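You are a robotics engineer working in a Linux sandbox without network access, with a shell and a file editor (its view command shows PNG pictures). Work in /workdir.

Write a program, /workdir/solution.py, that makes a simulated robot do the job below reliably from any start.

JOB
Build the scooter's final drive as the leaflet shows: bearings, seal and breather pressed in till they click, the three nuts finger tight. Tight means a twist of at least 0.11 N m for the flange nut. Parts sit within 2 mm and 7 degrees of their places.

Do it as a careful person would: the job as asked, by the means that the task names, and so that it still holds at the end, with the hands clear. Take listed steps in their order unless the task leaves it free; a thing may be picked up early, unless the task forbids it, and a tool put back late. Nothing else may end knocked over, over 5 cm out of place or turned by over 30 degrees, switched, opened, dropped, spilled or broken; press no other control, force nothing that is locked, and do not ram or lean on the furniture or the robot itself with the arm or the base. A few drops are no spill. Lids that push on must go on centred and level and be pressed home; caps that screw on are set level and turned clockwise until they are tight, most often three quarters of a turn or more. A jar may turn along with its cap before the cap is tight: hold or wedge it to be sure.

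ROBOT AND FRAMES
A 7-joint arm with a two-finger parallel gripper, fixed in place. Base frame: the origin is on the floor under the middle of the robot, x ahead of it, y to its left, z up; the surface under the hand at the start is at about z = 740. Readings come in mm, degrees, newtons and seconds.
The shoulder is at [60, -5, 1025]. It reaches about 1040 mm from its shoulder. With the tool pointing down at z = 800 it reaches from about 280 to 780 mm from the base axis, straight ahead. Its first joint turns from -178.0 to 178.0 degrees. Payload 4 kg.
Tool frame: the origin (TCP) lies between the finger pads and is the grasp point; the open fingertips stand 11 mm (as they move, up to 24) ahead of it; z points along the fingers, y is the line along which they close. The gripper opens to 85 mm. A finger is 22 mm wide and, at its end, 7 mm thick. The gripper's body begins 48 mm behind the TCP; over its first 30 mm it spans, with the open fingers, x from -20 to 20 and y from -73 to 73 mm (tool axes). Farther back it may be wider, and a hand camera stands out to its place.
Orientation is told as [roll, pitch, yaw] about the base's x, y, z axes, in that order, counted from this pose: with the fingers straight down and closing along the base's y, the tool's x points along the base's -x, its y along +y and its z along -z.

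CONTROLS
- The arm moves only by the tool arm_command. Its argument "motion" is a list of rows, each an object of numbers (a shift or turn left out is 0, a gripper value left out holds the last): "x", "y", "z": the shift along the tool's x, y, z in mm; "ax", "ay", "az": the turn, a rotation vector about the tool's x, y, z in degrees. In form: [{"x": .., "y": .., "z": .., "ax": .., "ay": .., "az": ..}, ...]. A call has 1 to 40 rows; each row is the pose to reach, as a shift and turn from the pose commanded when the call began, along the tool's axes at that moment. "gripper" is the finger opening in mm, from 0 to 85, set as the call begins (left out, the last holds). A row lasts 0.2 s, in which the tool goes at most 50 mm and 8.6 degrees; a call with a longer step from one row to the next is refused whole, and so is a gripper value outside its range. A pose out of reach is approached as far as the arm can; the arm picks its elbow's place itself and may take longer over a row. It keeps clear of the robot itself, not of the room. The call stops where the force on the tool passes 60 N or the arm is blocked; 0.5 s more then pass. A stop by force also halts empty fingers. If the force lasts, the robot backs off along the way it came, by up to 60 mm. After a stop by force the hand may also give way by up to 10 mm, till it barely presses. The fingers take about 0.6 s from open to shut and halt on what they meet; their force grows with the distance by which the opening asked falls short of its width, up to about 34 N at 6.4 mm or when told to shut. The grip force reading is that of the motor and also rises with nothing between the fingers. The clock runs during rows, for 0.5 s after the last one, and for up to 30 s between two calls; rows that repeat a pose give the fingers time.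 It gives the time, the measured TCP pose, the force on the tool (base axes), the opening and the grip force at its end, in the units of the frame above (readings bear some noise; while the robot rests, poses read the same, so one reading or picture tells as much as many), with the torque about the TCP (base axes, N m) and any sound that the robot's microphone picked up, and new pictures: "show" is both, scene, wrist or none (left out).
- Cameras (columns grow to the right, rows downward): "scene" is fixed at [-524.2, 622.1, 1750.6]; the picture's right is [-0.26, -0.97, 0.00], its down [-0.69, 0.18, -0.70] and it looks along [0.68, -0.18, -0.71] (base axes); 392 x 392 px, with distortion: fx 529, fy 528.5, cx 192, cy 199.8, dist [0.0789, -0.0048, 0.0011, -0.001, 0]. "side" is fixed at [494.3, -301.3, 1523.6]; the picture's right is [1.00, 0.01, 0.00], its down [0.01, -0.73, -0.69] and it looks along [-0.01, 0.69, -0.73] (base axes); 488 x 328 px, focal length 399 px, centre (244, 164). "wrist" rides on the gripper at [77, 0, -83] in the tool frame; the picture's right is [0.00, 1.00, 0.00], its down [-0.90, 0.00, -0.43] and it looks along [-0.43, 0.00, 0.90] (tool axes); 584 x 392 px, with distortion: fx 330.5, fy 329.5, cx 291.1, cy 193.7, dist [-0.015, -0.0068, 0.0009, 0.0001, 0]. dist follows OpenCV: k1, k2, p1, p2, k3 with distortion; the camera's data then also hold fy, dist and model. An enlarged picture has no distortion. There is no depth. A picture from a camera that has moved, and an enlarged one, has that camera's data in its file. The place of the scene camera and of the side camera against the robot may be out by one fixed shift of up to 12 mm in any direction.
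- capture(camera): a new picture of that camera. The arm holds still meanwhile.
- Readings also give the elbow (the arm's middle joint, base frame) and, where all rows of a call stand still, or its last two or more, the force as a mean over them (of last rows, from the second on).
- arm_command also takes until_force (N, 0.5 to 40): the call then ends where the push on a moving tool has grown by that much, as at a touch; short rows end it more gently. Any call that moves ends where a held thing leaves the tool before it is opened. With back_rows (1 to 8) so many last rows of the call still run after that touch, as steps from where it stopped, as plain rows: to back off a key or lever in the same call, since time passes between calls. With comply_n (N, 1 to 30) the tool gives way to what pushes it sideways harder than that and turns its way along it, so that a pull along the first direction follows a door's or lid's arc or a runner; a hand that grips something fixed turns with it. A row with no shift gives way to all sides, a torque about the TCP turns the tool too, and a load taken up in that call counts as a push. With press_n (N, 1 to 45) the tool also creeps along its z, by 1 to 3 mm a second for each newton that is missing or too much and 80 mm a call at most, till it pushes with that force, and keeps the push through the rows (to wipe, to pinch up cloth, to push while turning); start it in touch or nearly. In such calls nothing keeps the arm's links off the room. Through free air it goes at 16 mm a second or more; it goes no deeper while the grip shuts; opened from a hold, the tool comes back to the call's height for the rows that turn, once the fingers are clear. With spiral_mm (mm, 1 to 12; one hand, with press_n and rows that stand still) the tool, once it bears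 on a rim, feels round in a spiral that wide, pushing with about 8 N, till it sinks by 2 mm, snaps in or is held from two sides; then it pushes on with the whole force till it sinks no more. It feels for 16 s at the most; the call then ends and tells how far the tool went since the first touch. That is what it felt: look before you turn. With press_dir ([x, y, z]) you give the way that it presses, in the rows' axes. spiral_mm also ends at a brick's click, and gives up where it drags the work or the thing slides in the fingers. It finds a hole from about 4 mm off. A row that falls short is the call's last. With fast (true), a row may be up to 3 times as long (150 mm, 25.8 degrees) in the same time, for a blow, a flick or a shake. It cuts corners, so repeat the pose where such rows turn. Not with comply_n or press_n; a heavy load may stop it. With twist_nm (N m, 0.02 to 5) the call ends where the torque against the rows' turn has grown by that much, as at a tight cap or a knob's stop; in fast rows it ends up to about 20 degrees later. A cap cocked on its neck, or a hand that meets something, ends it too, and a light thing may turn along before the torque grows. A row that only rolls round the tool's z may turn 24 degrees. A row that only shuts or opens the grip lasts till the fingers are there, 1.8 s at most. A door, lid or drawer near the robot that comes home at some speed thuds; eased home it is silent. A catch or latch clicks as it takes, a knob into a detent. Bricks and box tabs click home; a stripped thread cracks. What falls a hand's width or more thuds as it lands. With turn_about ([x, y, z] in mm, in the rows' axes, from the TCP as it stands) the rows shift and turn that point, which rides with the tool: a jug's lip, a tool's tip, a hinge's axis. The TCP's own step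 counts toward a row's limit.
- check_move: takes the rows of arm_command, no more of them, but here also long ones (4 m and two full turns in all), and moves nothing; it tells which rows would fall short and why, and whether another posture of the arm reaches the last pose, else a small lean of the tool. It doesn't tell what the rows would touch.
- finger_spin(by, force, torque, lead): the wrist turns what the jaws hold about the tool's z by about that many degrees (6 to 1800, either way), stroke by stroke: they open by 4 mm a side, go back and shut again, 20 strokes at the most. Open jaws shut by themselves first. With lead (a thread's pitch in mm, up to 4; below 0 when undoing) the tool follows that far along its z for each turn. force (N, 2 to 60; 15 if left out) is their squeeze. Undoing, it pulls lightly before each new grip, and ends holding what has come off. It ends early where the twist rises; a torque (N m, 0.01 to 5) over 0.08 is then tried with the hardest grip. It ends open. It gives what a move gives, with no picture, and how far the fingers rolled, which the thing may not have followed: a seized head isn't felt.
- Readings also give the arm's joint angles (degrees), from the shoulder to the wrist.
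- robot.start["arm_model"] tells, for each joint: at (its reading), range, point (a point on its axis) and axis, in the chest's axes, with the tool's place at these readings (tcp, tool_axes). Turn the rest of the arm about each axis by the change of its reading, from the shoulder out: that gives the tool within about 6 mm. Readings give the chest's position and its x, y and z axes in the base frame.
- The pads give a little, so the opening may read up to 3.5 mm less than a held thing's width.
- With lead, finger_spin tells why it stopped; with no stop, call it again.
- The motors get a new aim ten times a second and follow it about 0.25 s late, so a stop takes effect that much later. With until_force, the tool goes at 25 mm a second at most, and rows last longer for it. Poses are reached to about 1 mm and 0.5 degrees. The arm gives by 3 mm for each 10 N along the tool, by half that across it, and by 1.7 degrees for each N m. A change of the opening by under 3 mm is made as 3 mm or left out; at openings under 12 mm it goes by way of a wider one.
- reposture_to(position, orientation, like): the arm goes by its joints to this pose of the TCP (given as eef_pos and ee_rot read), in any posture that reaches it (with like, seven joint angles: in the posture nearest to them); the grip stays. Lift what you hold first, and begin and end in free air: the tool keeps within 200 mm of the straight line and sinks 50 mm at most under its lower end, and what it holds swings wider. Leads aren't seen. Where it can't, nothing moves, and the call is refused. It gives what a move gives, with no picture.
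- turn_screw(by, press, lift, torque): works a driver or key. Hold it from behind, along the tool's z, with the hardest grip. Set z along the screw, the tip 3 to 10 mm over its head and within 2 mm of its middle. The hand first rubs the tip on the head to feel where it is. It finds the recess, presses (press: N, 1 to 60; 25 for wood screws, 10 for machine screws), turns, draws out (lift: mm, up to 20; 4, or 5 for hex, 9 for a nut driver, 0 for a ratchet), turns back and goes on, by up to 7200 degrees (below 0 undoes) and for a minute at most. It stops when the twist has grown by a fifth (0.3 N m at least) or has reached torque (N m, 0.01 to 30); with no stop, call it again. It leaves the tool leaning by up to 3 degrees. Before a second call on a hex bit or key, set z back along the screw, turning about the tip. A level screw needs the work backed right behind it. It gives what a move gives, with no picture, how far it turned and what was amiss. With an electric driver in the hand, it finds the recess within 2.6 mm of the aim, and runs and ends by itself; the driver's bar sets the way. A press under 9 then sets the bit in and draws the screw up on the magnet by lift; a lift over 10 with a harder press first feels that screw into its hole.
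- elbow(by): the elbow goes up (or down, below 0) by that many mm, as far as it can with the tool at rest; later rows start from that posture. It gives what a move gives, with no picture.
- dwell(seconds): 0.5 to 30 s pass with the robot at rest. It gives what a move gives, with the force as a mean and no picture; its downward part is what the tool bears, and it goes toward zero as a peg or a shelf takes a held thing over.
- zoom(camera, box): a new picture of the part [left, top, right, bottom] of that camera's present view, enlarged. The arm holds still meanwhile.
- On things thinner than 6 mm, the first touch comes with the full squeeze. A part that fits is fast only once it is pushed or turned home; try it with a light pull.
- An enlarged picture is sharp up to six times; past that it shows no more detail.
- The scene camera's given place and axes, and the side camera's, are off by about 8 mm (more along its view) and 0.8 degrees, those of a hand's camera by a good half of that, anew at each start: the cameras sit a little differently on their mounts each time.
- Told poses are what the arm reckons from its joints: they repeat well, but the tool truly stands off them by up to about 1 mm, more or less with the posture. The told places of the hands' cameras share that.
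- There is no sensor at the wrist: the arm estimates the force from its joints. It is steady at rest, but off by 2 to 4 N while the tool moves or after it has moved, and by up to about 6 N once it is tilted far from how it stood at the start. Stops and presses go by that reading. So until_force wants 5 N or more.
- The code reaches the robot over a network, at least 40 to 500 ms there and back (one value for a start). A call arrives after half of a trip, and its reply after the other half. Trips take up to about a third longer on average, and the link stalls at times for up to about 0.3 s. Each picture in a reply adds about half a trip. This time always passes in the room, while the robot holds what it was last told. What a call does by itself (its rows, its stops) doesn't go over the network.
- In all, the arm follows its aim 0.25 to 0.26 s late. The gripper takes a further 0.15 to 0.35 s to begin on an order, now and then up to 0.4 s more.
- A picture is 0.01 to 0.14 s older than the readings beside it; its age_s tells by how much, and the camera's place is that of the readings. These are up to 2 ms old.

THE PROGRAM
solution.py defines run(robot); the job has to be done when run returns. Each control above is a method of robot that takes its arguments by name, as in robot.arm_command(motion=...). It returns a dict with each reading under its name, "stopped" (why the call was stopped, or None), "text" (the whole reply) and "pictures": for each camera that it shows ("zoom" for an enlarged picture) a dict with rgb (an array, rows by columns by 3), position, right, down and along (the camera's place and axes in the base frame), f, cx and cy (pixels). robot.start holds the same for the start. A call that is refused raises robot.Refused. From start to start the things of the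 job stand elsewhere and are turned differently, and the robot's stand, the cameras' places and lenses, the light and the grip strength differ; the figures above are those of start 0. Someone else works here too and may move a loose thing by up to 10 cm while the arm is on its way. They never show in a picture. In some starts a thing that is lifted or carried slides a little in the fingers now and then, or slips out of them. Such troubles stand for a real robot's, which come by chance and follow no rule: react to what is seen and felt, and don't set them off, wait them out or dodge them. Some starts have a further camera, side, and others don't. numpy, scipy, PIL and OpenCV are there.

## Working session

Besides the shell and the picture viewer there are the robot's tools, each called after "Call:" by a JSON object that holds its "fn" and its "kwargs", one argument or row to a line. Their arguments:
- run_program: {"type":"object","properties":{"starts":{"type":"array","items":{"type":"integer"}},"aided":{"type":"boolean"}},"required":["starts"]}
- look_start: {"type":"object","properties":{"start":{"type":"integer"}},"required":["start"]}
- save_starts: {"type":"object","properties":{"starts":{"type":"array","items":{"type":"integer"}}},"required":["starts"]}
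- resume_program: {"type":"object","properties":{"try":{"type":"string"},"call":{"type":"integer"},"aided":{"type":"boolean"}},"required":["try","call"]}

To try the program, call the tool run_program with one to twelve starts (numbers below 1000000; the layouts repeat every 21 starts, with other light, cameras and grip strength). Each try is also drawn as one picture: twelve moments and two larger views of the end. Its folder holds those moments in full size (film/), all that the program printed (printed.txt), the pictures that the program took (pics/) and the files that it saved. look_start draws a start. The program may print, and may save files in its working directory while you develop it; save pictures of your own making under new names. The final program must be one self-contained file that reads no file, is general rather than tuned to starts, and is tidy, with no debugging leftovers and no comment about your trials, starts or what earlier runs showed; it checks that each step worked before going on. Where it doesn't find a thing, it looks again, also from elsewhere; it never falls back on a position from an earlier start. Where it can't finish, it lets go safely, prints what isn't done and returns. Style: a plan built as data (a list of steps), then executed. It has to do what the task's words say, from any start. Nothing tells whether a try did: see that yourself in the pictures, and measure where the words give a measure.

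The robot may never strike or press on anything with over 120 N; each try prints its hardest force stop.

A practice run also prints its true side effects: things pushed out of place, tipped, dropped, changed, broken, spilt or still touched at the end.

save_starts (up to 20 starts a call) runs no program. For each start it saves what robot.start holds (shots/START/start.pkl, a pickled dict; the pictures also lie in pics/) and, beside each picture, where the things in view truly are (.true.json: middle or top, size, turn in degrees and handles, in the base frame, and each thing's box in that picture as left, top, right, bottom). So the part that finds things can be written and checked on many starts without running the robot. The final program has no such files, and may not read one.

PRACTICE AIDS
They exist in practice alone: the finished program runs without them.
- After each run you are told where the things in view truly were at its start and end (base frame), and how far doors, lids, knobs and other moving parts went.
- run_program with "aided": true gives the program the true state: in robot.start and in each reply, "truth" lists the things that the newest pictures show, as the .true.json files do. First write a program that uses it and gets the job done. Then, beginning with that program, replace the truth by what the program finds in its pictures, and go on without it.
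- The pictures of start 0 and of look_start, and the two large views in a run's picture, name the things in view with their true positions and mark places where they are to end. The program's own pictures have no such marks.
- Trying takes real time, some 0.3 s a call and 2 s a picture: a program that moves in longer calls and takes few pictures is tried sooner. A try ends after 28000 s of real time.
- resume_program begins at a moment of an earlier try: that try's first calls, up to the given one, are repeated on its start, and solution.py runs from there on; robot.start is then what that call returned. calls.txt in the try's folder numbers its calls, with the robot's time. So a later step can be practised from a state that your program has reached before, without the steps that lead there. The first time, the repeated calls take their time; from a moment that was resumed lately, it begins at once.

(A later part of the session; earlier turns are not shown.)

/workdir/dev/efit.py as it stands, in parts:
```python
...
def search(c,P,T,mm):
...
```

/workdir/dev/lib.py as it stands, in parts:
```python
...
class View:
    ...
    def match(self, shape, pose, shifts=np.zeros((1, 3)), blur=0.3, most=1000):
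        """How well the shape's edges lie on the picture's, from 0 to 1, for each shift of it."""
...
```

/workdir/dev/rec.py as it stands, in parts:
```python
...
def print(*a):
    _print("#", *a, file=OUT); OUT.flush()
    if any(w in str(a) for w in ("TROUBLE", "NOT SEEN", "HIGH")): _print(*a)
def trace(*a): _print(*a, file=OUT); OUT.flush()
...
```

Call:
{"fn": "run_program", "kwargs": {
  "starts": [21,22,23,24,25,26,27,28,29,30,31,32],
  "aided": true
}}

```text
start 21: the program ran to its end; ended at 832 s after 393 calls; force stops 0; side effects: none; picture: runs/017_start21/film.png
truly, at the start (base frame, mm): gear case on its stand middle [498.0, 455.0, 783.0], turned -42.0 degrees; dark countershaft middle [605.0, 301.0, 770.0], turned -45.0 degrees; long output shaft middle [654.0, 251.0, 785.0], turned -45.0 degrees; golden input shaft middle [668.0, 210.0, 769.0], turned -149.0 degrees; large final gear middle [542.0, 219.0, 754.0], turned -45.0 degrees; smaller counter gear middle [587.0, 100.0, 752.0], turned 132.0 degrees; bronze collar middle [801.0, 238.0, 748.0], turned -134.0 degrees; countershaft washer middle [753.0, 152.0, 752.0], turned -45.0 degrees; case dowel middle [705.0, 104.0, 755.0], turned -45.0 degrees; case dowel middle [663.0, 62.0, 755.0], turned -45.0 degrees; green case gasket middle [177.0, 551.0, 752.0], turned -52.0 degrees; gear case cover middle [293.0, 641.0, 774.0], turned -52.0 degrees; ball bearing middle [653.0, 349.0, 749.0], turned -45.0 degrees; ball bearing middle [681.0, 301.0, 749.0], turned 168.0 degrees; ball bearing middle [752.0, 250.0, 749.0], turned -45.0 degrees; flange nut middle [239.0, 772.0, 750.0], turned -52.0 degrees
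truly, at the end (base frame, mm): gear case on its stand middle [498.0, 455.0, 783.0], turned -42.0 degrees; dark countershaft middle [497.0, 457.0, 783.0], turned -27.0 degrees; long output shaft middle [530.0, 427.0, 798.0], turned -28.0 degrees; golden input shaft middle [467.0, 483.0, 783.0], turned -72.0 degrees; large final gear middle [530.0, 428.0, 781.0], turned -42.0 degrees; smaller counter gear middle [497.0, 457.0, 790.0], turned -138.0 degrees; case dowel middle [505.0, 499.0, 768.0], turned -162.0 degrees; case dowel middle [442.0, 392.0, 744.0], turned -45.0 degrees; green case gasket middle [499.0, 454.0, 769.0], turned -42.0 degrees; gear case cover middle [499.0, 455.0, 799.0], turned -42.0 degrees; ball bearing middle [467.0, 483.0, 763.0], turned 26.0 degrees; ball bearing middle [497.0, 457.0, 763.0], turned 121.0 degrees; ball bearing middle [529.0, 427.0, 763.0], turned -21.0 degrees; flange nut middle [443.0, 505.0, 825.0], turned -130.0 degrees; flange nut middle [573.0, 443.0, 825.0], turned -84.0 degrees; flange nut middle [518.0, 382.0, 825.0], turned -133.0 degrees
NOT SEEN IN PLACE
cover: TROUBLE the cover is no longer where it was

start 22: the simulator could not run this start; take another

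start 23: the simulator could not run this start; take another

start 24: the program ran to its end; ended at 704 s after 404 calls; force stops 0; side effects: none; picture: runs/017_start24/film.png
truly, at the start (base frame, mm): gear case on its stand middle [379.0, 485.0, 783.0], turned -52.0 degrees; dark countershaft middle [482.0, 322.0, 770.0], turned -42.0 degrees; long output shaft middle [534.0, 275.0, 785.0], turned -42.0 degrees; golden input shaft middle [585.0, 199.0, 769.0], turned 171.0 degrees; large final gear middle [423.0, 238.0, 754.0], turned -42.0 degrees; smaller counter gear middle [508.0, 119.0, 752.0], turned -52.0 degrees; bronze collar middle [577.0, 443.0, 744.0], turned -101.0 degrees; countershaft washer middle [637.0, 181.0, 752.0], turned -42.0 degrees; case dowel middle [592.0, 131.0, 755.0], turned -42.0 degrees; case dowel middle [551.0, 86.0, 755.0], turned -42.0 degrees; green case gasket middle [96.0, 575.0, 752.0], turned -45.0 degrees; gear case cover middle [196.0, 662.0, 774.0], turned -51.0 degrees; ball bearing middle [518.0, 383.0, 749.0], turned -82.0 degrees; ball bearing middle [580.0, 325.0, 749.0], turned -42.0 degrees; ball bearing middle [631.0, 278.0, 749.0], turned -42.0 degrees; flange nut middle [131.0, 803.0, 750.0], turned -45.0 degrees
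truly, at the end (base frame, mm): gear case on its stand middle [379.0, 485.0, 783.0], turned -52.0 degrees; dark countershaft middle [378.0, 486.0, 783.0], turned -21.0 degrees; long output shaft middle [406.0, 452.0, 798.0], turned -19.0 degrees; golden input shaft middle [353.0, 517.0, 783.0], turned -126.0 degrees; large final gear middle [406.0, 452.0, 781.0], turned -13.0 degrees; smaller counter gear middle [378.0, 486.0, 790.0], turned 26.0 degrees; bronze collar middle [405.0, 451.0, 795.0], turned -47.0 degrees; countershaft washer middle [378.0, 485.0, 799.0], turned 32.0 degrees; case dowel middle [393.0, 526.0, 768.0], turned -154.0 degrees; case dowel middle [308.0, 399.0, 744.0], turned -52.0 degrees; green case gasket middle [379.0, 484.0, 769.0], turned -52.0 degrees; gear case cover middle [380.0, 484.0, 799.0], turned -52.0 degrees; ball bearing middle [353.0, 517.0, 763.0], turned -22.0 degrees; ball bearing middle [378.0, 486.0, 763.0], turned 16.0 degrees; ball bearing middle [405.0, 452.0, 763.0], turned -15.0 degrees; flange nut middle [333.0, 543.0, 825.0], turned -94.0 degrees
wide-end bearing: TROUBLE the bearing is no longer where it was
SITS HIGH
NOT SEEN IN PLACE
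cover: TROUBLE the cover is no longer where it was
CASE NOT SEEN
NOT SEEN IN PLACE
SITS HIGH

start 25: the program ran to its end; ended at 27 s after 13 calls; force stops 0; side effects: none; picture: runs/017_start25/film.png
truly, at the start (base frame, mm): gear case on its stand middle [498.0, 339.0, 783.0], turned -45.0 degrees; dark countershaft middle [605.0, 159.0, 770.0], turned -45.0 degrees; long output shaft middle [654.0, 110.0, 785.0], turned -45.0 degrees; golden input shaft middle [780.0, 95.0, 769.0], turned 9.0 degrees; large final gear middle [542.0, 78.0, 754.0], turned -45.0 degrees; smaller counter gear middle [590.0, -10.0, 752.0], turned 69.0 degrees; bronze collar middle [811.0, 142.0, 744.0], turned 66.0 degrees; countershaft washer middle [753.0, 11.0, 752.0], turned -45.0 degrees; case dowel middle [705.0, -37.0, 755.0], turned -45.0 degrees; case dowel middle [663.0, -80.0, 755.0], turned -45.0 degrees; green case gasket middle [169.0, 420.0, 752.0], turned -45.0 degrees; gear case cover middle [273.0, 524.0, 774.0], turned -45.0 degrees; ball bearing middle [809.0, 240.0, 745.0], turned -91.0 degrees; ball bearing middle [663.0, 22.0, 749.0], turned 129.0 degrees; ball bearing middle [723.0, 151.0, 749.0], turned 116.0 degrees; flange nut middle [204.0, 647.0, 750.0], turned -45.0 degrees
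truly, at the end (base frame, mm): gear case on its stand middle [498.0, 339.0, 783.0], turned -45.0 degrees; dark countershaft middle [605.0, 159.0, 770.0], turned -45.0 degrees; long output shaft middle [654.0, 110.0, 785.0], turned -45.0 degrees; golden input shaft middle [780.0, 95.0, 769.0], turned 9.0 degrees; large final gear middle [542.0, 78.0, 754.0], turned -45.0 degrees; smaller counter gear middle [590.0, -10.0, 752.0], turned 69.0 degrees; bronze collar middle [811.0, 142.0, 744.0], turned 66.0 degrees; countershaft washer middle [753.0, 11.0, 752.0], turned -45.0 degrees; green case gasket middle [169.0, 420.0, 752.0], turned -45.0 degrees; gear case cover middle [273.0, 524.0, 774.0], turned -45.0 degrees; ball bearing middle [809.0, 240.0, 745.0], turned -91.0 degrees; ball bearing middle [663.0, 22.0, 749.0], turned 129.0 degrees; ball bearing middle [723.0, 151.0, 749.0], turned 116.0 degrees; flange nut middle [204.0, 647.0, 750.0], turned -45.0 degrees; flange nut middle [165.0, 609.0, 750.0], turned -45.0 degrees; flange nut middle [126.0, 570.0, 750.0], turned -45.0 degrees
END -1 Trouble("the views of the gear case don't agree")

start 26: the program ran to its end; ended at 787 s after 424 calls; force stops 0; side effects: gb nut1 is still touched; picture: runs/017_start26/film.png
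truly, at the start (base frame, mm): gear case on its stand middle [525.0, 287.0, 783.0], turned 42.0 degrees; dark countershaft middle [605.0, 159.0, 770.0], turned -45.0 degrees; long output shaft middle [654.0, 110.0, 785.0], turned -45.0 degrees; golden input shaft middle [704.0, 60.0, 770.0], turned -45.0 degrees; large final gear middle [542.0, 78.0, 754.0], turned -45.0 degrees; smaller counter gear middle [663.0, 0.0, 752.0], turned 47.0 degrees; bronze collar middle [827.0, 124.0, 744.0], turned 39.0 degrees; countershaft washer middle [753.0, 11.0, 752.0], turned -45.0 degrees; case dowel middle [705.0, -37.0, 755.0], turned -45.0 degrees; case dowel middle [663.0, -80.0, 755.0], turned -45.0 degrees; green case gasket middle [198.0, 423.0, 752.0], turned -38.0 degrees; gear case cover middle [308.0, 528.0, 774.0], turned 147.0 degrees; ball bearing middle [793.0, 224.0, 745.0], turned -49.0 degrees; ball bearing middle [677.0, 170.0, 749.0], turned -126.0 degrees; ball bearing middle [752.0, 108.0, 749.0], turned -45.0 degrees; flange nut middle [204.0, 653.0, 750.0], turned -38.0 degrees
truly, at the end (base frame, mm): gear case on its stand middle [525.0, 287.0, 783.0], turned 42.0 degrees; dark countershaft middle [523.0, 286.0, 783.0], turned -32.0 degrees; long output shaft middle [557.0, 315.0, 798.0], turned -33.0 degrees; golden input shaft middle [494.0, 259.0, 783.0], turned -17.0 degrees; large final gear middle [557.0, 315.0, 781.0], turned -82.0 degrees; smaller counter gear middle [523.0, 285.0, 790.0], turned 87.0 degrees; case dowel middle [483.0, 298.0, 768.0], turned -63.0 degrees; green case gasket middle [526.0, 288.0, 769.0], turned 42.0 degrees; gear case cover middle [526.0, 288.0, 799.0], turned 42.0 degrees; ball bearing middle [556.0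, 315.0, 763.0], turned -116.0 degrees; ball bearing middle [494.0, 259.0, 763.0], turned -117.0 degrees; ball bearing middle [524.0, 286.0, 763.0], turned -18.0 degrees; flange nut middle [478.0, 257.0, 819.0], turned -18.0 degrees; flange nut middle [547.0, 362.0, 857.0], turned -48.0 degrees; flange nut middle [137.0, 566.0, 750.0], turned -38.0 degrees; oil seal middle [103.0, 522.0, 748.0], turned -38.0 degrees
first nut: TROUBLE the nut doesn't go in
first nut: TROUBLE the nut doesn't go in
first nut: TROUBLE the nut doesn't go in
NOT SEEN IN PLACE
second nut: TROUBLE the nut doesn't go in
second nut: TROUBLE the nut doesn't go in
second nut: TROUBLE the nut doesn't go in
second nut: TROUBLE the nut doesn't go in
END 15 Trouble('every try failed')

start 27: the program ran to its end; ended at 766 s after 396 calls; force stops 0; side effects: none; picture: runs/017_start27/film.png
truly, at the start (base frame, mm): gear case on its stand middle [432.0, 393.0, 783.0], turned -43.0 degrees; dark countershaft middle [534.0, 230.0, 770.0], turned -45.0 degrees; long output shaft middle [583.0, 180.0, 785.0], turned -45.0 degrees; golden input shaft middle [554.0, -21.0, 769.0], turned -133.0 degrees; large final gear middle [471.0, 148.0, 754.0], turned -45.0 degrees; smaller counter gear middle [557.0, 68.0, 752.0], turned -59.0 degrees; bronze collar middle [607.0, 270.0, 748.0], turned -159.0 degrees; countershaft washer middle [682.0, 81.0, 752.0], turned -45.0 degrees; case dowel middle [634.0, 33.0, 755.0], turned -45.0 degrees; case dowel middle [592.0, -9.0, 755.0], turned -45.0 degrees; green case gasket middle [112.0, 469.0, 752.0], turned -48.0 degrees; gear case cover middle [222.0, 567.0, 774.0], turned -48.0 degrees; ball bearing middle [742.0, 236.0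, 745.0], turned -32.0 degrees; ball bearing middle [631.0, 228.0, 749.0], turned -45.0 degrees; ball bearing middle [698.0, 182.0, 749.0], turned -157.0 degrees; flange nut middle [160.0, 694.0, 750.0], turned -48.0 degrees
truly, at the end (base frame, mm): gear case on its stand middle [432.0, 393.0, 783.0], turned -43.0 degrees; dark countershaft middle [431.0, 394.0, 783.0], turned -30.0 degrees; long output shaft middle [463.0, 364.0, 798.0], turned -10.0 degrees; golden input shaft middle [402.0, 422.0, 783.0], turned -42.0 degrees; large final gear middle [464.0, 364.0, 781.0], turned -7.0 degrees; smaller counter gear middle [431.0, 395.0, 790.0], turned -63.0 degrees; bronze collar middle [464.0, 364.0, 795.0], turned -140.0 degrees; countershaft washer middle [431.0, 394.0, 799.0], turned 47.0 degrees; case dowel middle [440.0, 436.0, 768.0], turned -149.0 degrees; green case gasket middle [432.0, 392.0, 769.0], turned -43.0 degrees; gear case cover middle [433.0, 392.0, 799.0], turned -43.0 degrees; ball bearing middle [463.0, 364.0, 763.0], turned -6.0 degrees; ball bearing middle [402.0, 422.0, 763.0], turned 39.0 degrees; ball bearing middle [431.0, 394.0, 763.0], turned -72.0 degrees; flange nut middle [378.0, 443.0, 825.0], turned -133.0 degrees; flange nut middle [507.0, 379.0, 825.0], turned -85.0 degrees
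cover: TROUBLE the cover is no longer where it was

start 28: the program ran to its end; ended at 725 s after 391 calls; force stops 0; side effects: gb nut0 is still touched; picture: runs/017_start28/film.png
truly, at the start (base frame, mm): gear case on its stand middle [623.0, -35.0, 783.0], turned 104.0 degrees; dark countershaft middle [590.0, -215.0, 770.0], turned -90.0 degrees; long output shaft middle [590.0, -285.0, 785.0], turned -90.0 degrees; golden input shaft middle [590.0, -355.0, 770.0], turned -90.0 degrees; large final gear middle [488.0, -228.0, 754.0], turned -90.0 degrees; smaller counter gear middle [488.0, -332.0, 752.0], turned -90.0 degrees; bronze collar middle [728.0, -199.0, 744.0], turned -73.0 degrees; countershaft washer middle [590.0, -425.0, 752.0], turned -90.0 degrees; case dowel middle [522.0, -425.0, 755.0], turned -90.0 degrees; case dowel middle [462.0, -425.0, 755.0], turned -90.0 degrees; green case gasket middle [462.0, 275.0, 752.0], turned -90.0 degrees; gear case cover middle [609.0, 275.0, 774.0], turned -90.0 degrees; ball bearing middle [724.0, -368.0, 745.0], turned -70.0 degrees; ball bearing middle [658.0, -285.0, 749.0], turned -90.0 degrees; ball bearing middle [643.0, -377.0, 749.0], turned -47.0 degrees; flange nut middle [647.0, 410.0, 750.0], turned -90.0 degrees
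truly, at the end (base frame, mm): gear case on its stand middle [623.0, -35.0, 783.0], turned 104.0 degrees; dark countershaft middle [623.0, -37.0, 784.0], turned -68.0 degrees; long output shaft middle [613.0, 5.0, 798.0], turned -62.0 degrees; golden input shaft middle [634.0, -76.0, 783.0], turned -117.0 degrees; large final gear middle [613.0, 5.0, 781.0], turned -64.0 degrees; smaller counter gear middle [623.0, -37.0, 791.0], turned -48.0 degrees; bronze collar middle [613.0, 6.0, 795.0], turned -80.0 degrees; countershaft washer middle [623.0, -37.0, 800.0], turned -48.0 degrees; case dowel middle [587.0, -72.0, 779.0], turned 179.0 degrees; green case gasket middle [624.0, -35.0, 791.0], turned 104.0 degrees; gear case cover middle [623.0, -34.0, 821.0], turned 104.0 degrees; ball bearing middle [613.0, 5.0, 763.0], turned -26.0 degrees; ball bearing middle [634.0, -76.0, 763.0], turned -107.0 degrees; ball bearing middle [623.0, -37.0, 764.0], turned -51.0 degrees; flange nut middle [641.0, -107.0, 857.0], turned -180.0 degrees; flange nut middle [592.0, 411.0, 750.0], turned -90.0 degrees
narrow-end bearing: TROUBLE the part slipped out of the fingers
small gear: TROUBLE the part slipped out of the fingers
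NOT SEEN IN PLACE
SITS HIGH
CASE NOT SEEN
CASE NOT SEEN
CASE NOT SEEN
CASE NOT SEEN
first nut: TROUBLE the nut doesn't go in
CASE NOT SEEN
CASE NOT SEEN
CASE NOT SEEN
CASE NOT SEEN
first nut: TROUBLE the nut doesn't go in
CASE NOT SEEN
CASE NOT SEEN
CASE NOT SEEN
CASE NOT SEEN
first nut: TROUBLE the nut doesn't go in
CASE NOT SEEN
CASE NOT SEEN
CASE NOT SEEN
CASE NOT SEEN
first nut: TROUBLE the nut doesn't go in
END 14 Trouble('every try failed')

start 29: the program ran to its end; ended at 859 s after 401 calls; force stops 0; side effects: none; picture: runs/017_start29/film.png
truly, at the start (base frame, mm): gear case on its stand middle [455.0, 353.0, 783.0], turned -121.0 degrees; dark countershaft middle [569.0, 194.0, 770.0], turned -45.0 degrees; long output shaft middle [619.0, 145.0, 785.0], turned -45.0 degrees; golden input shaft middle [701.0, 93.0, 769.0], turned 24.0 degrees; large final gear middle [506.0, 113.0, 754.0], turned -45.0 degrees; smaller counter gear middle [596.0, 29.0, 752.0], turned 141.0 degrees; bronze collar middle [769.0, 229.0, 744.0], turned -84.0 degrees; countershaft washer middle [718.0, 46.0, 752.0], turned -45.0 degrees; case dowel middle [670.0, -2.0, 755.0], turned -45.0 degrees; case dowel middle [627.0, -45.0, 755.0], turned -45.0 degrees; green case gasket middle [149.0, 431.0, 752.0], turned -44.0 degrees; gear case cover middle [251.0, 537.0, 774.0], turned -44.0 degrees; ball bearing middle [826.0, 163.0, 745.0], turned 110.0 degrees; ball bearing middle [709.0, 170.0, 749.0], turned 74.0 degrees; ball bearing middle [583.0, -56.0, 749.0], turned 119.0 degrees; flange nut middle [180.0, 659.0, 750.0], turned -44.0 degrees
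truly, at the end (base frame, mm): gear case on its stand middle [455.0, 353.0, 783.0], turned -121.0 degrees; dark countershaft middle [456.0, 354.0, 783.0], turned -17.0 degrees; long output shaft middle [559.0, 271.0, 749.0], turned 149.0 degrees; golden input shaft middle [477.0, 389.0, 783.0], turned 58.0 degrees; large final gear middle [434.0, 317.0, 778.0], turned -75.0 degrees; smaller counter gear middle [456.0, 354.0, 790.0], turned -178.0 degrees; case dowel middle [500.0, 355.0, 768.0], turned 134.0 degrees; green case gasket middle [456.0, 352.0, 769.0], turned -121.0 degrees; gear case cover middle [455.0, 352.0, 799.0], turned -121.0 degrees; ball bearing middle [434.0, 317.0, 763.0], turned 90.0 degrees; ball bearing middle [456.0, 354.0, 763.0], turned 97.0 degrees; ball bearing middle [477.0, 389.0, 763.0], turned -157.0 degrees; flange nut middle [493.0, 416.0, 825.0], turned -121.0 degrees; flange nut middle [458.0, 277.0, 825.0], turned -120.0 degrees; flange nut middle [387.0, 319.0, 825.0], turned -119.0 degrees; oil seal middle [434.0, 317.0, 816.0], turned -92.0 degrees
narrow-end bearing: TROUBLE the fingers met something on their way down to the bearing
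NOT SEEN IN PLACE
SITS HIGH
cover: TROUBLE the cover is no longer where it was

start 30: the program ran to its end; ended at 821 s after 423 calls; force stops 0; side effects: none; picture: runs/017_start30/film.png
truly, at the start (base frame, mm): gear case on its stand middle [526.0, 435.0, 783.0], turned -38.0 degrees; dark countershaft middle [655.0, 259.0, 770.0], turned -49.0 degrees; long output shaft middle [701.0, 206.0, 785.0], turned -49.0 degrees; golden input shaft middle [711.0, 142.0, 769.0], turned -151.0 degrees; large final gear middle [587.0, 182.0, 754.0], turned -49.0 degrees; smaller counter gear middle [655.0, 104.0, 752.0], turned -49.0 degrees; bronze collar middle [876.0, 306.0, 744.0], turned 77.0 degrees; countershaft washer middle [793.0, 100.0, 752.0], turned -49.0 degrees; case dowel middle [741.0, 55.0, 755.0], turned -49.0 degrees; case dowel middle [696.0, 16.0, 755.0], turned -49.0 degrees; green case gasket middle [243.0, 519.0, 752.0], turned -37.0 degrees; gear case cover middle [332.0, 636.0, 774.0], turned -37.0 degrees; ball bearing middle [707.0, 303.0, 749.0], turned -49.0 degrees; ball bearing middle [775.0, 256.0, 749.0], turned -148.0 degrees; ball bearing middle [558.0, 117.0, 749.0], turned -138.0 degrees; flange nut middle [247.0, 749.0, 750.0], turned -37.0 degrees
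truly, at the end (base frame, mm): gear case on its stand middle [526.0, 435.0, 783.0], turned -38.0 degrees; dark countershaft middle [525.0, 436.0, 783.0], turned -38.0 degrees; long output shaft middle [559.0, 409.0, 798.0], turned -26.0 degrees; golden input shaft middle [493.0, 461.0, 783.0], turned -157.0 degrees; large final gear middle [559.0, 409.0, 781.0], turned -33.0 degrees; smaller counter gear middle [525.0, 437.0, 790.0], turned -46.0 degrees; countershaft washer middle [524.0, 437.0, 799.0], turned -57.0 degrees; case dowel middle [530.0, 479.0, 768.0], turned -149.0 degrees; green case gasket middle [527.0, 434.0, 769.0], turned -38.0 degrees; gear case cover middle [527.0, 434.0, 799.0], turned -39.0 degrees; ball bearing middle [524.0, 436.0, 763.0], turned -110.0 degrees; ball bearing middle [559.0, 409.0, 763.0], turned -114.0 degrees; ball bearing middle [493.0, 461.0, 763.0], turned -168.0 degrees; flange nut middle [468.0, 481.0, 825.0], turned -23.0 degrees; flange nut middle [602.0, 427.0, 825.0], turned -54.0 degrees; flange nut middle [551.0, 363.0, 825.0], turned -68.0 degrees
small gear: TROUBLE the part slipped out of the fingers
third nut: TROUBLE the nut is no longer where it was
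breather: TROUBLE the breather doesn't go in

start 31: the program ran to its end; ended at 778 s after 445 calls; force stops 0; side effects: none; picture: runs/017_start31/film.png
truly, at the start (base frame, mm): gear case on its stand middle [389.0, 407.0, 783.0], turned -38.0 degrees; dark countershaft middle [499.0, 265.0, 770.0], turned -45.0 degrees; long output shaft middle [548.0, 216.0, 785.0], turned -45.0 degrees; golden input shaft middle [416.0, 101.0, 769.0], turned -100.0 degrees; large final gear middle [436.0, 184.0, 754.0], turned -45.0 degrees; smaller counter gear middle [503.0, 78.0, 752.0], turned -101.0 degrees; bronze collar middle [738.0, 278.0, 744.0], turned 61.0 degrees; countershaft washer middle [647.0, 117.0, 752.0], turned -45.0 degrees; case dowel middle [599.0, 69.0, 755.0], turned -45.0 degrees; case dowel middle [556.0, 26.0, 755.0], turned -45.0 degrees; green case gasket middle [75.0, 503.0, 752.0], turned -44.0 degrees; gear case cover middle [177.0, 608.0, 774.0], turned -44.0 degrees; ball bearing middle [699.0, 333.0, 745.0], turned -50.0 degrees; ball bearing middle [568.0, 162.0, 749.0], turned 119.0 degrees; ball bearing middle [646.0, 214.0, 749.0], turned -45.0 degrees; flange nut middle [106.0, 730.0, 750.0], turned -44.0 degrees
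truly, at the end (base frame, mm): gear case on its stand middle [389.0, 407.0, 783.0], turned -38.0 degrees; dark countershaft middle [387.0, 408.0, 783.0], turned -21.0 degrees; long output shaft middle [422.0, 381.0, 798.0], turned -24.0 degrees; golden input shaft middle [356.0, 433.0, 783.0], turned -22.0 degrees; large final gear middle [422.0, 381.0, 781.0], turned -61.0 degrees; smaller counter gear middle [387.0, 408.0, 790.0], turned -12.0 degrees; bronze collar middle [421.0, 381.0, 795.0], turned 98.0 degrees; countershaft washer middle [387.0, 408.0, 799.0], turned 38.0 degrees; green case gasket middle [389.0, 406.0, 769.0], turned -38.0 degrees; gear case cover middle [389.0, 406.0, 799.0], turned -38.0 degrees; ball bearing middle [422.0, 381.0, 763.0], turned -33.0 degrees; ball bearing middle [355.0, 433.0, 763.0], turned -110.0 degrees; ball bearing middle [387.0, 408.0, 763.0], turned -92.0 degrees; flange nut middle [330.0, 453.0, 825.0], turned -82.0 degrees; flange nut middle [464.0, 400.0, 825.0], turned -82.0 degrees; flange nut middle [414.0, 336.0, 825.0], turned -127.0 degrees
narrow-end bearing: TROUBLE the fingers met something on their way down to the bearing
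narrow-end bearing: TROUBLE the part slipped out of the fingers
large gear: TROUBLE the part slipped out of the fingers
cover: TROUBLE the cover is no longer where it was
seal: TROUBLE the part slipped out of the fingers
seal: TROUBLE no seal is to be seen
seal: TROUBLE no seal is to be seen
seal: TROUBLE no seal is to be seen
END 17 Trouble('every try failed')

start 32: the program ran to its end; ended at 751 s after 418 calls; force stops 0; side effects: none; picture: runs/017_start32/film.png
truly, at the start (base frame, mm): gear case on its stand middle [382.0, 410.0, 783.0], turned -45.0 degrees; dark countershaft middle [501.0, 267.0, 770.0], turned -44.0 degrees; long output shaft middle [551.0, 219.0, 785.0], turned -44.0 degrees; golden input shaft middle [541.0, 173.0, 769.0], turned 135.0 degrees; large final gear middle [439.0, 185.0, 754.0], turned -44.0 degrees; smaller counter gear middle [494.0, 84.0, 752.0], turned -31.0 degrees; bronze collar middle [746.0, 332.0, 744.0], turned -85.0 degrees; countershaft washer middle [651.0, 121.0, 752.0], turned -44.0 degrees; case dowel middle [604.0, 72.0, 755.0], turned -44.0 degrees; case dowel middle [562.0, 29.0, 755.0], turned -44.0 degrees; green case gasket middle [71.0, 510.0, 752.0], turned -51.0 degrees; gear case cover middle [184.0, 604.0, 774.0], turned -51.0 degrees; ball bearing middle [525.0, 408.0, 745.0], turned 36.0 degrees; ball bearing middle [598.0, 267.0, 749.0], turned -44.0 degrees; ball bearing middle [648.0, 218.0, 749.0], turned -44.0 degrees; flange nut middle [127.0, 733.0, 750.0], turned -51.0 degrees
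truly, at the end (base frame, mm): gear case on its stand middle [382.0, 410.0, 783.0], turned -45.0 degrees; dark countershaft middle [381.0, 411.0, 783.0], turned -31.0 degrees; long output shaft middle [411.0, 380.0, 798.0], turned -30.0 degrees; golden input shaft middle [352.0, 440.0, 783.0], turned -150.0 degrees; large final gear middle [411.0, 380.0, 781.0], turned -22.0 degrees; smaller counter gear middle [381.0, 412.0, 790.0], turned 71.0 degrees; bronze collar middle [412.0, 381.0, 795.0], turned -70.0 degrees; countershaft washer middle [381.0, 412.0, 799.0], turned 34.0 degrees; case dowel middle [391.0, 454.0, 768.0], turned -135.0 degrees; case dowel middle [328.0, 348.0, 744.0], turned 155.0 degrees; green case gasket middle [383.0, 410.0, 769.0], turned -45.0 degrees; gear case cover middle [382.0, 409.0, 799.0], turned -45.0 degrees; ball bearing middle [380.0, 412.0, 763.0], turned 49.0 degrees; ball bearing middle [352.0, 440.0, 763.0], turned 20.0 degrees; ball bearing middle [412.0, 380.0, 763.0], turned -24.0 degrees; flange nut middle [329.0, 462.0, 825.0], turned -89.0 degrees
wide-end bearing: TROUBLE the bearing is no longer where it was
wide-end bearing: TROUBLE the part slipped out of the fingers
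large gear: TROUBLE the part slipped out of the fingers
NOT SEEN IN PLACE
```

```bash
cd /workdir; cat > dev/ev.py <<'E'
"""ev.py run_dir pattern before after : trace lines round events"""
import sys,re
L=open(sys.argv[1]+'/trace.txt').read().split('\n');b,a=int(sys.argv[3]),int(sys.argv[4]);last=-1
def short(l):
    l=re.sub(r"^(\d+) \d+s ",r"\1 ",l);l=l.replace("'until_force'","uf").replace("'gripper'","g").replace("; the commanded pose is now the measured one","").replace("stopped in row","STOP")
    l=re.sub(r" t [\d.]+ "," ",l);l=re.sub(r"(\d+\.\d)\d+",r"\1",l);return re.sub(r" +"," ",l)[:200]
for i,l in enumerate(L):
    if re.search(sys.argv[2],l):
        if max(i-b,last+1)>last+1: print('...')
        for k in range(max(i-b,last+1),min(i+a+1,len(L))): print(short(L[k]));last=k
E
for s in 21 24 26 27 28 29 30 31 32; do echo "== $s $(grep -o '^[0-9]* [0-9]*s' runs/017_start$s/trace.txt | tail -1)"; python3 - runs/017_start$s <<'E'
import sys,re
o='';
for l in open(sys.argv[1]+'/trace.txt'):
    if l.startswith('=== step'): o+=' |'+l.split()[2]+':'
    m=re.match(r'# .* height (\S+)',l)
    if m: o+=' h'+m[1]
    m=re.match(r'#   turned (\S+)',l)
    if m: o+=' t'+m[1]
    m=re.match(r'#   sits (\S+) tilt (\S+) match \[(\S+?) ?\]',l)
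    if m: o+=' s%s/%s'%(m[1],m[3][1:])
    if 'TROUBLE' in l: o+=' !'
    if 'clicked False' in l: o+=' noclick'
print(o)
E
done
```

```text
== 21 392 3515s
 |0: h5.3 s1.4/.93 s-0.2/.93 |1: h5.1 s1.3/.96 s-0.3/.95 |2: h9.5 s1.5/.87 s-0.0/.89 |3: h-0.0 s-0.1/.63 |4: h-0.2 s0.2/.7 |5: h0.8 s-0.1/.61 |6: h0.1 s-2.3/.94 |7: h0.3 s0.5/.79 |8: h0.0 s0.4/.75 |9: h2.1 s-0.8/.88 |10: h-0.7 s-0.3/.41 |11: h2.7 s-0.3/.2 |12: h29.4 s0.2/.78 |13: ! h-0.1 s0.3/.6 |14: h6.8 s5.8/.91 |15: h6.6 s6.3/.85 |16: h5.4 s6.7/.91 |17: h3.6 s1.4/.78 s0.4/.83 |18: h1.5 s-0.1/.9 s-0.1/.9
== 24 403 3178s
 |0: ! h4.5 s1.2/.88 s-0.2/.87 |1: h4.5 s0.8/.87 s-0.3/.88 |2: h10.5 s1.4/.85 s-0.1/.84 |3: h0.5 s0.6/.51 |4: h-0.5 s-0.3/.56 |5: h0.5 s0.1/.5 |6: h-0.3 s-0.1/.92 |7: h0.4 s0.4/.71 |8: h0.2 s-0.1/.74 |9: h3.5 s2.4/.64 |10: h-0.1 s-0.4/.5 |11: h4.2 s-2.5/.27 |12: h30.3 s-0.3/.73 |13: ! h-0.7 s-0.6/.56 |14: h7.1 s6.7/.86 |15: h7.0 s7.0/.89 |16: h6.9 s6.9/.85 |17: h8.2 s11.7/.37 s0.1/.77 |18: h4.8 h-0.9 s-0.2/.89 s-0.2/.9
== 26 424 3541s
 |0: h5.6 s0.9/.93 s-0.2/.93 |1: h4.7 s1.4/.95 s-0.2/.92 |2: h9.7 s1.3/.95 s-0.2/.95 |3: h0.3 s-0.3/.78 |4: h0.3 s-0.2/.72 |5: h1.0 s0.6/.67 |6: h0.4 s-1.8/.87 |7: h0.3 s0.2/.82 |8: h0.5 s1.0/.83 |9: h2.1 s-0.2/.88 |10: h-0.1 s-0.5/.77 |11: h-0.2 s0.2/.54 |12: h30.5 s-0.2/.75 |13: h0.3 s0.4/.7 |14: h10.1 h10.6 h11.0 ! h10.6 h11.1 h10.8 ! h11.0 h10.9 h11.0 ! h10.8 h11.0 h9.4 s-2.3/.25 |15: h10.8 h10.9 h10.7 ! h10.6 h10.7 h10.2 ! h10.1 h11.5 h11.0 ! h11.1 h11.6 h11.6 !
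== 27 395 3192s
 |0: h5.1 s0.7/.89 s-0.3/.89 |1: h4.9 s0.9/.91 s-0.1/.91 |2: h10.6 s1.3/.88 s-0.0/.91 |3: h-0.0 s-0.3/.62 |4: h-0.3 s-0.2/.61 |5: h0.8 s0.6/.74 |6: h-0.1 s-0.5/.88 |7: h0.6 s0.5/.73 |8: h-0.5 s-0.6/.8 |9: h2.1 s-0.5/.77 |10: h7.1 h-1.2 s-1.0/.43 |11: h-0.1 s-0.5/.57 |12: h31.1 s-1.3/.62 |13: ! h0.5 s-0.0/.63 |14: h6.9 s7.5/.87 |15: h7.0 s7.1/.89 |16: h6.9 s7.3/.84 |17: h3.7 s2.0/.85 s0.1/.82 |18: h3.0 s-0.0/.91 s-0.0/.91
== 28 391 3536s
 |0: h4.7 s1.3/.93 s-0.2/.92 |1: h4.5 s0.7/.95 s-0.1/.94 |2: ! h10.0 s1.3/.92 s-0.1/.93 |3: h-0.0 s0.5/.77 |4: h-0.4 s0.0/.7 |5: h0.7 s-0.2/.78 |6: h-0.1 s-0.4/.92 |7: h-0.0 s0.5/.87 |8: ! h0.2 s0.4/.68 |9: h1.6 s0.1/.92 |10: h6.7 h0.5 s-1.2/.39 |11: h13.2 h3.1 s0.8/.41 |12: h30.2 s-1.4/.39 |13: h54.6 s19.4/.76 |14: h18.4 h19.5 h17.6 ! h18.1 h19.7 h19.4 ! h19.5 h19.1 h17.7 ! h17.9 h18.2 h18.4 !
== 29 400 3348s
 |0: h4.8 s1.3/.92 s-0.3/.91 |1: h5.2 s1.2/.93 s-0.4/.91 |2: ! h10.5 s0.4/.77 s-0.1/.76 |3: h8.0 h0.7 s-0.4/.62 |4: h-1.5 s-0.6/.02 |5: h-1.9 s-1.8/.42 |6: h-3.0 s-3.5/.93 |7: h0.2 s0.0/.81 |8: h0.3 s0.8/.78 |9: h1.5 s0.6/.77 |10: h-0.1 s0.0/.83 |11: h-0.7 s-0.6/.56 |12: h30.4 s3.0/.54 |13: ! h-0.2 s-0.1/.68 |14: h6.9 s6.4/.92 |15: h7.3 s6.5/.91 |16: h7.2 s6.3/.9 |17: h4.1 s1.2/.82 s0.5/.83 |18: h-0.9 s-0.4/.93 s-0.3/.92
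== 30 422 3526s
 |0: h5.6 s1.3/.94 s-0.3/.89 |1: h5.3 s1.3/.93 s-0.3/.94 |2: h9.6 s1.1/.95 s-0.3/.94 |3: h-0.3 s-0.3/.64 |4: h-0.6 s-0.1/.66 |5: h0.6 s0.3/.71 |6: h0.3 s-2.3/.87 |7: h0.2 s0.8/.79 |8: ! h0.2 s-0.4/.67 |9: h2.0 s-0.4/.69 |10: h-2.5 s-0.2/.51 |11: h-0.6 s-0.9/.57 |12: h30.1 s-0.3/.69 |13: h-0.3 s-0.7/.72 |14: h6.8 s8.1/.9 |15: h6.8 s7.8/.92 |16: ! h6.7 s7.7/.91 |17: h3.5 s1.3/.86 s0.2/.81 |18: h5.2 h4.6 h5.2 ! h-1.4 s0.1/.89 s0.0/.9
== 31 445 3221s
 |0: h4.8 s0.9/.95 s-0.3/.93 |1: h5.3 s1.3/.93 s-0.4/.95 |2: ! ! h9.6 s1.4/.93 s-0.1/.91 |3: h0.2 s0.5/.75 |4: h-0.1 s0.2/.7 |5: ! h-0.1 s-0.9/.66 |6: h0.4 s1.7/.95 |7: h0.4 s0.3/.81 |8: h0.5 s0.9/.81 |9: h1.7 s0.6/.8 |10: h-0.0 s-0.1/.65 |11: h-0.6 s-0.9/.54 |12: h29.9 s-0.1/.75 |13: ! h-0.5 s0.2/.66 |14: h7.3 s5.9/.89 |15: h7.5 s6.2/.89 |16: h7.4 s6.2/.91 |17: ! ! ! !
== 32 417 3249s
 |0: ! ! h5.4 s0.9/.93 s-0.2/.91 |1: h5.5 s0.9/.94 s-0.3/.95 |2: h10.2 s0.7/.92 s-0.1/.91 |3: h-0.2 s-0.2/.72 |4: h-0.1 s-0.3/.71 |5: ! h0.7 s1.6/.74 |6: h0.1 s-0.7/.96 |7: h0.4 s0.2/.78 |8: h0.3 s0.4/.81 |9: h1.8 s-0.5/.7 |10: h-0.1 s-0.1/.52 |11: h3.6 s-2.7/.23 |12: h29.8 s0.3/.73 |13: h-0.3 s-0.5/.67 |14: h7.2 s7.1/.9 |15: h7.1 s6.8/.9 |16: h7.0 s6.9/.83 |17: h3.7 s1.7/.84 s0.1/.87 |18: h3.0 s-0.1/.91 s-0.1/.91
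```

```bash
cd /workdir; for s in 28 30 31 32; do echo "== $s"; python3 dev/ev.py runs/017_start$s "slipped" 4 7 | grep -v "zoom pic\|fit "; done
```

```text
== 28
...
83 arm 3 {g: 0.0} [658.7, -285.4, 770.2] [0.1, -0.3, 150.6] F [0.3, 0.3, 0.2] w 34.6 39.8 
84 arm 4 {} [658.4, -284.9, 784.1] [0.1, -0.2, 150.6] F [0.7, 1.4, 0.1] w 23.4 0.1 STOP 4: the held thing left the tool
# narrow-end bearing: TROUBLE the part slipped out of the fingers
85 arm 4 {} [658.2, -284.9, 875.9] [0.1, -0.2, 150.6] F [1.5, 0.4, 0.4] w 0.0 30.3 
86 arm 5 {g: 85.0} [619.8, -305.2, 970.8] [-0.1, 25.5, 151.5] F [0.2, -0.1, 0.6] w 84.7 0.0 
88 arm 3 {g: 85.0} [650.6, -242.8, 970.8] [0.0, 25.5, 157.5] F [0.6, -0.6, 0.4] w 84.7 0.0 
 found [('bearing', [657.0, -285.0, 745.0])]
90 arm 5 {g: 70.0} [596.2, -302.7, 874.3] [0.1, 0.1, 150.4] F [-0.6, 0.1, 0.2] w 70.0 0.0 
...
204 arm 3 {g: 0.0} [488.3, -332.0, 779.6] [-0.3, -0.1, 134.9] F [-0.8, -0.3, -0.3] w 22.8 40.9 
205 arm 4 {} [488.8, -332.8, 793.6] [-0.3, -0.1, 135.0] F [-0.1, 0.6, -1.4] w 22.8 40.9 
206 arm 13 {} [522.0, -290.1, 885.7] [-0.3, 0.3, 135.4] F [0.9, 0.8, -1.0] w 0.0 32.2 heard: thud|STOP 5: the held thing left the tool
# small gear: TROUBLE the part slipped out of the fingers
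207 arm 2 {} [522.0, -290.2, 885.7] [-0.4, 0.2, 135.4] F [0.6, 0.6, -1.1] w 0.0 32.8 
208 arm 5 {g: 85.0} [480.7, -305.4, 970.6] [0.1, 25.4, 144.2] F [0.8, 1.3, 0.5] w 85.0 0.1 
210 arm 3 {g: 85.0} [519.3, -246.7, 970.1] [0.0, 25.3, 151.5] F [1.0, -1.3, 0.2] w 85.0 0.1 
 found [('small gear', [491.0, -333.0, 745.0])]
212 arm 6 {g: 70.0} [429.1, -337.3, 874.4] [-0.2, 0.0, 137.5] F [-0.2, 0.5, 0.6] w 70.3 0.1 
== 30
...
193 arm 3 {g: 0.0} [655.2, 104.0, 780.0] [0.1, -0.2, -163.0] F [-0.1, -0.7, 2.3] w 22.9 32.7 
194 arm 4 {} [654.8, 104.2, 793.3] [0.1, -0.2, -163.0] F [0.3, 1.2, -0.7] w 22.9 32.5 
195 arm 15 {} [655.2, 105.4, 883.6] [0.1, -0.3, -162.5] F [0.5, -0.3, 1.3] w 0.0 25.2 STOP 4: the held thing left the tool
# small gear: TROUBLE the part slipped out of the fingers
196 arm 2 {} [655.3, 105.4, 885.8] [0.0, -0.3, -162.5] F [0.8, -0.3, 0.8] w 0.0 25.2 
197 arm 5 {g: 85.0} [635.9, 65.8, 970.7] [-0.1, 25.4, -173.5] F [2.5, -0.3, 0.3] w 85.3 0.1 
199 arm 3 {g: 85.0} [622.3, 136.4, 970.6] [0.4, 25.8, -166.2] F [2.5, -0.5, 1.5] w 85.3 0.3 
 found [('small gear', [657.0, 104.0, 745.0])]
201 arm 5 {g: 70.0} [616.9, 55.4, 874.2] [0.0, -0.2, -174.3] F [0.5, -0.1, 0.8] w 70.5 0.1 
== 31
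...
90 arm 3 {g: 0.0} [568.0, 162.0, 770.9] [0.0, -0.3, 157.1] F [1.3, -0.6, 1.2] w 34.3 26.8 
91 arm 4 {} [567.9, 161.8, 785.2] [0.0, -0.3, 157.1] F [1.0, -0.6, -2.3] w 34.3 26.9 
92 arm 20 {} [560.6, 180.6, 877.4] [0.1, -0.3, 164.6] F [0.7, -2.1, -0.2] w 0.0 21.5 STOP 5: the held thing left the tool
# narrow-end bearing: TROUBLE the part slipped out of the fingers
93 arm 2 {} [560.3, 180.8, 876.1] [0.1, -0.4, 164.6] F [0.2, -1.3, 0.5] w 0.0 22.0 
94 arm 7 {g: 85.0} [547.6, 138.2, 971.6] [0.3, 25.7, -163.9] F [1.1, -0.9, -0.5] w 85.1 0.0 
96 arm 3 {g: 85.0} [524.2, 205.5, 971.9] [-0.1, 25.2, -156.5] F [0.8, -0.2, 0.0] w 85.1 0.1 
 found [('bearing', [569.0, 163.0, 745.0])]
98 arm 5 {g: 70.0} [536.7, 110.1, 874.9] [-0.1, -0.1, -166.8] F [-1.1, -0.1, 0.6] w 70.0 0.1 
...
162 arm 3 {g: 0.0} [435.6, 184.2, 780.8] [0.0, -0.2, -150.0] F [0.9, -0.9, 0.4] w 22.8 27.0 
163 arm 4 {} [435.6, 184.0, 794.9] [-0.1, -0.1, -150.0] F [0.1, -1.7, -3.6] w 22.8 27.3 
164 arm 11 {} [366.7, 324.8, 886.4] [0.1, -0.3, -130.3] F [0.0, -1.0, 0.4] w 0.0 20.8 STOP 8: the held thing left the tool
# large gear: TROUBLE the part slipped out of the fingers
165 arm 2 {} [366.9, 324.7, 886.6] [0.1, -0.1, -130.4] F [0.6, -1.3, 1.4] w 0.0 20.8 
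166 arm 5 {g: 85.0} [373.7, 280.4, 971.7] [-0.1, 25.3, -138.2] F [1.4, -0.9, 0.1] w 85.1 0.1 
168 arm 3 {g: 85.0} [322.3, 330.2, 971.4] [0.1, 25.8, -128.6] F [1.3, -1.4, -0.3] w 85.1 0.0 
 found [('large gear', [350.0, 303.0, 741.0])]
170 arm 7 {g: 70.0} [347.0, 241.9, 874.3] [-0.1, 0.0, -139.8] F [-0.7, 0.5, -0.1] w 70.0 0.0 
...
390 arm 3 {g: 24.5} [-9.0, 611.7, 771.0] [-0.2, 0.2, -90.2] F [0.9, -0.7, 0.8] w 28.1 12.7 
391 arm 4 {} [-9.0, 611.8, 784.6] [-0.2, 0.2, -90.2] F [0.9, -0.4, -0.7] w 28.1 12.9 
392 arm 20 {} [370.4, 423.8, 873.5] [0.2, -0.1, -166.7] F [1.1, -0.8, 0.0] w 22.4 0.0 STOP 19: the held thing left the tool
# seal: TROUBLE the part slipped out of the fingers
393 arm 2 {} [370.1, 423.8, 876.1] [0.3, -0.1, -166.6] F [1.3, -1.0, -0.5] w 25.7 0.0 
394 arm 7 {g: 85.0} [382.3, 381.5, 971.8] [0.2, 25.5, -130.1] F [0.6, 0.0, -0.3] w 84.8 0.1 
396 arm 3 {g: 85.0} [326.8, 423.8, 971.0] [-0.3, 25.3, -122.5] F [1.7, -0.7, 1.0] w 84.8 0.0 
 found []
398 arm 10 {g: 85.0} [230.0, 562.3, 1112.2] [-0.1, 25.4, -107.0] F [1.8, -1.0, 0.5] w 84.8 0.0 
== 32
...
46 arm 3 {g: 0.0} [671.0, 167.6, 770.1] [0.0, -0.1, -161.3] F [-0.9, 2.5, 1.6] w 34.8 32.4 
47 arm 4 {} [670.9, 167.9, 784.0] [0.0, -0.1, -161.3] F [0.0, -1.1, -0.8] w 24.0 0.0 STOP 4: the held thing left the tool
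# wide-end bearing: TROUBLE the part slipped out of the fingers
48 arm 4 {} [670.8, 167.6, 876.9] [0.0, 0.0, -161.3] F [0.7, -0.6, 2.0] w 0.0 27.1 
49 arm 5 {g: 85.0} [654.9, 127.4, 971.1] [0.0, 25.5, -167.9] F [1.6, 1.6, 0.1] w 85.2 0.2 
51 arm 3 {g: 85.0} [635.6, 195.3, 970.6] [0.0, 25.4, -161.6] F [1.8, -0.2, 1.0] w 85.2 0.0 
 found [('bearing', [671.0, 168.0, 745.0])]
53 arm 5 {g: 70.0} [638.1, 115.2, 874.5] [0.1, -0.1, -168.7] F [-0.5, -0.5, 0.2] w 70.5 0.1 
...
162 arm 3 {g: 0.0} [439.0, 185.2, 780.1] [0.1, 0.1, -149.5] F [1.0, -1.7, 2.9] w 22.8 32.6 
163 arm 4 {} [438.8, 185.0, 794.0] [0.1, 0.1, -149.5] F [0.5, 1.3, -1.8] w 22.8 32.8 
164 arm 11 {} [438.5, 185.6, 870.5] [0.2, 0.2, -149.4] F [0.4, 1.6, 0.9] w 0.0 27.0 STOP 3: the held thing left the tool
# large gear: TROUBLE the part slipped out of the fingers
165 arm 2 {} [438.5, 185.2, 886.7] [0.1, 0.1, -149.5] F [1.1, -0.4, 0.6] w 0.0 27.1 
166 arm 5 {g: 85.0} [429.7, 142.8, 970.6] [-0.3, 25.5, -158.9] F [2.8, 1.2, 0.5] w 85.2 0.1 
168 arm 3 {g: 85.0} [399.5, 204.5, 971.2] [0.2, 25.4, -149.0] F [2.1, -0.4, 1.3] w 85.2 0.0 
 found [('large gear', [439.0, 185.0, 745.0])]
170 arm 5 {g: 70.0} [413.4, 127.8, 874.1] [-0.1, 0.1, -160.2] F [0.7, 1.4, 0.9] w 70.5 0.0 
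```

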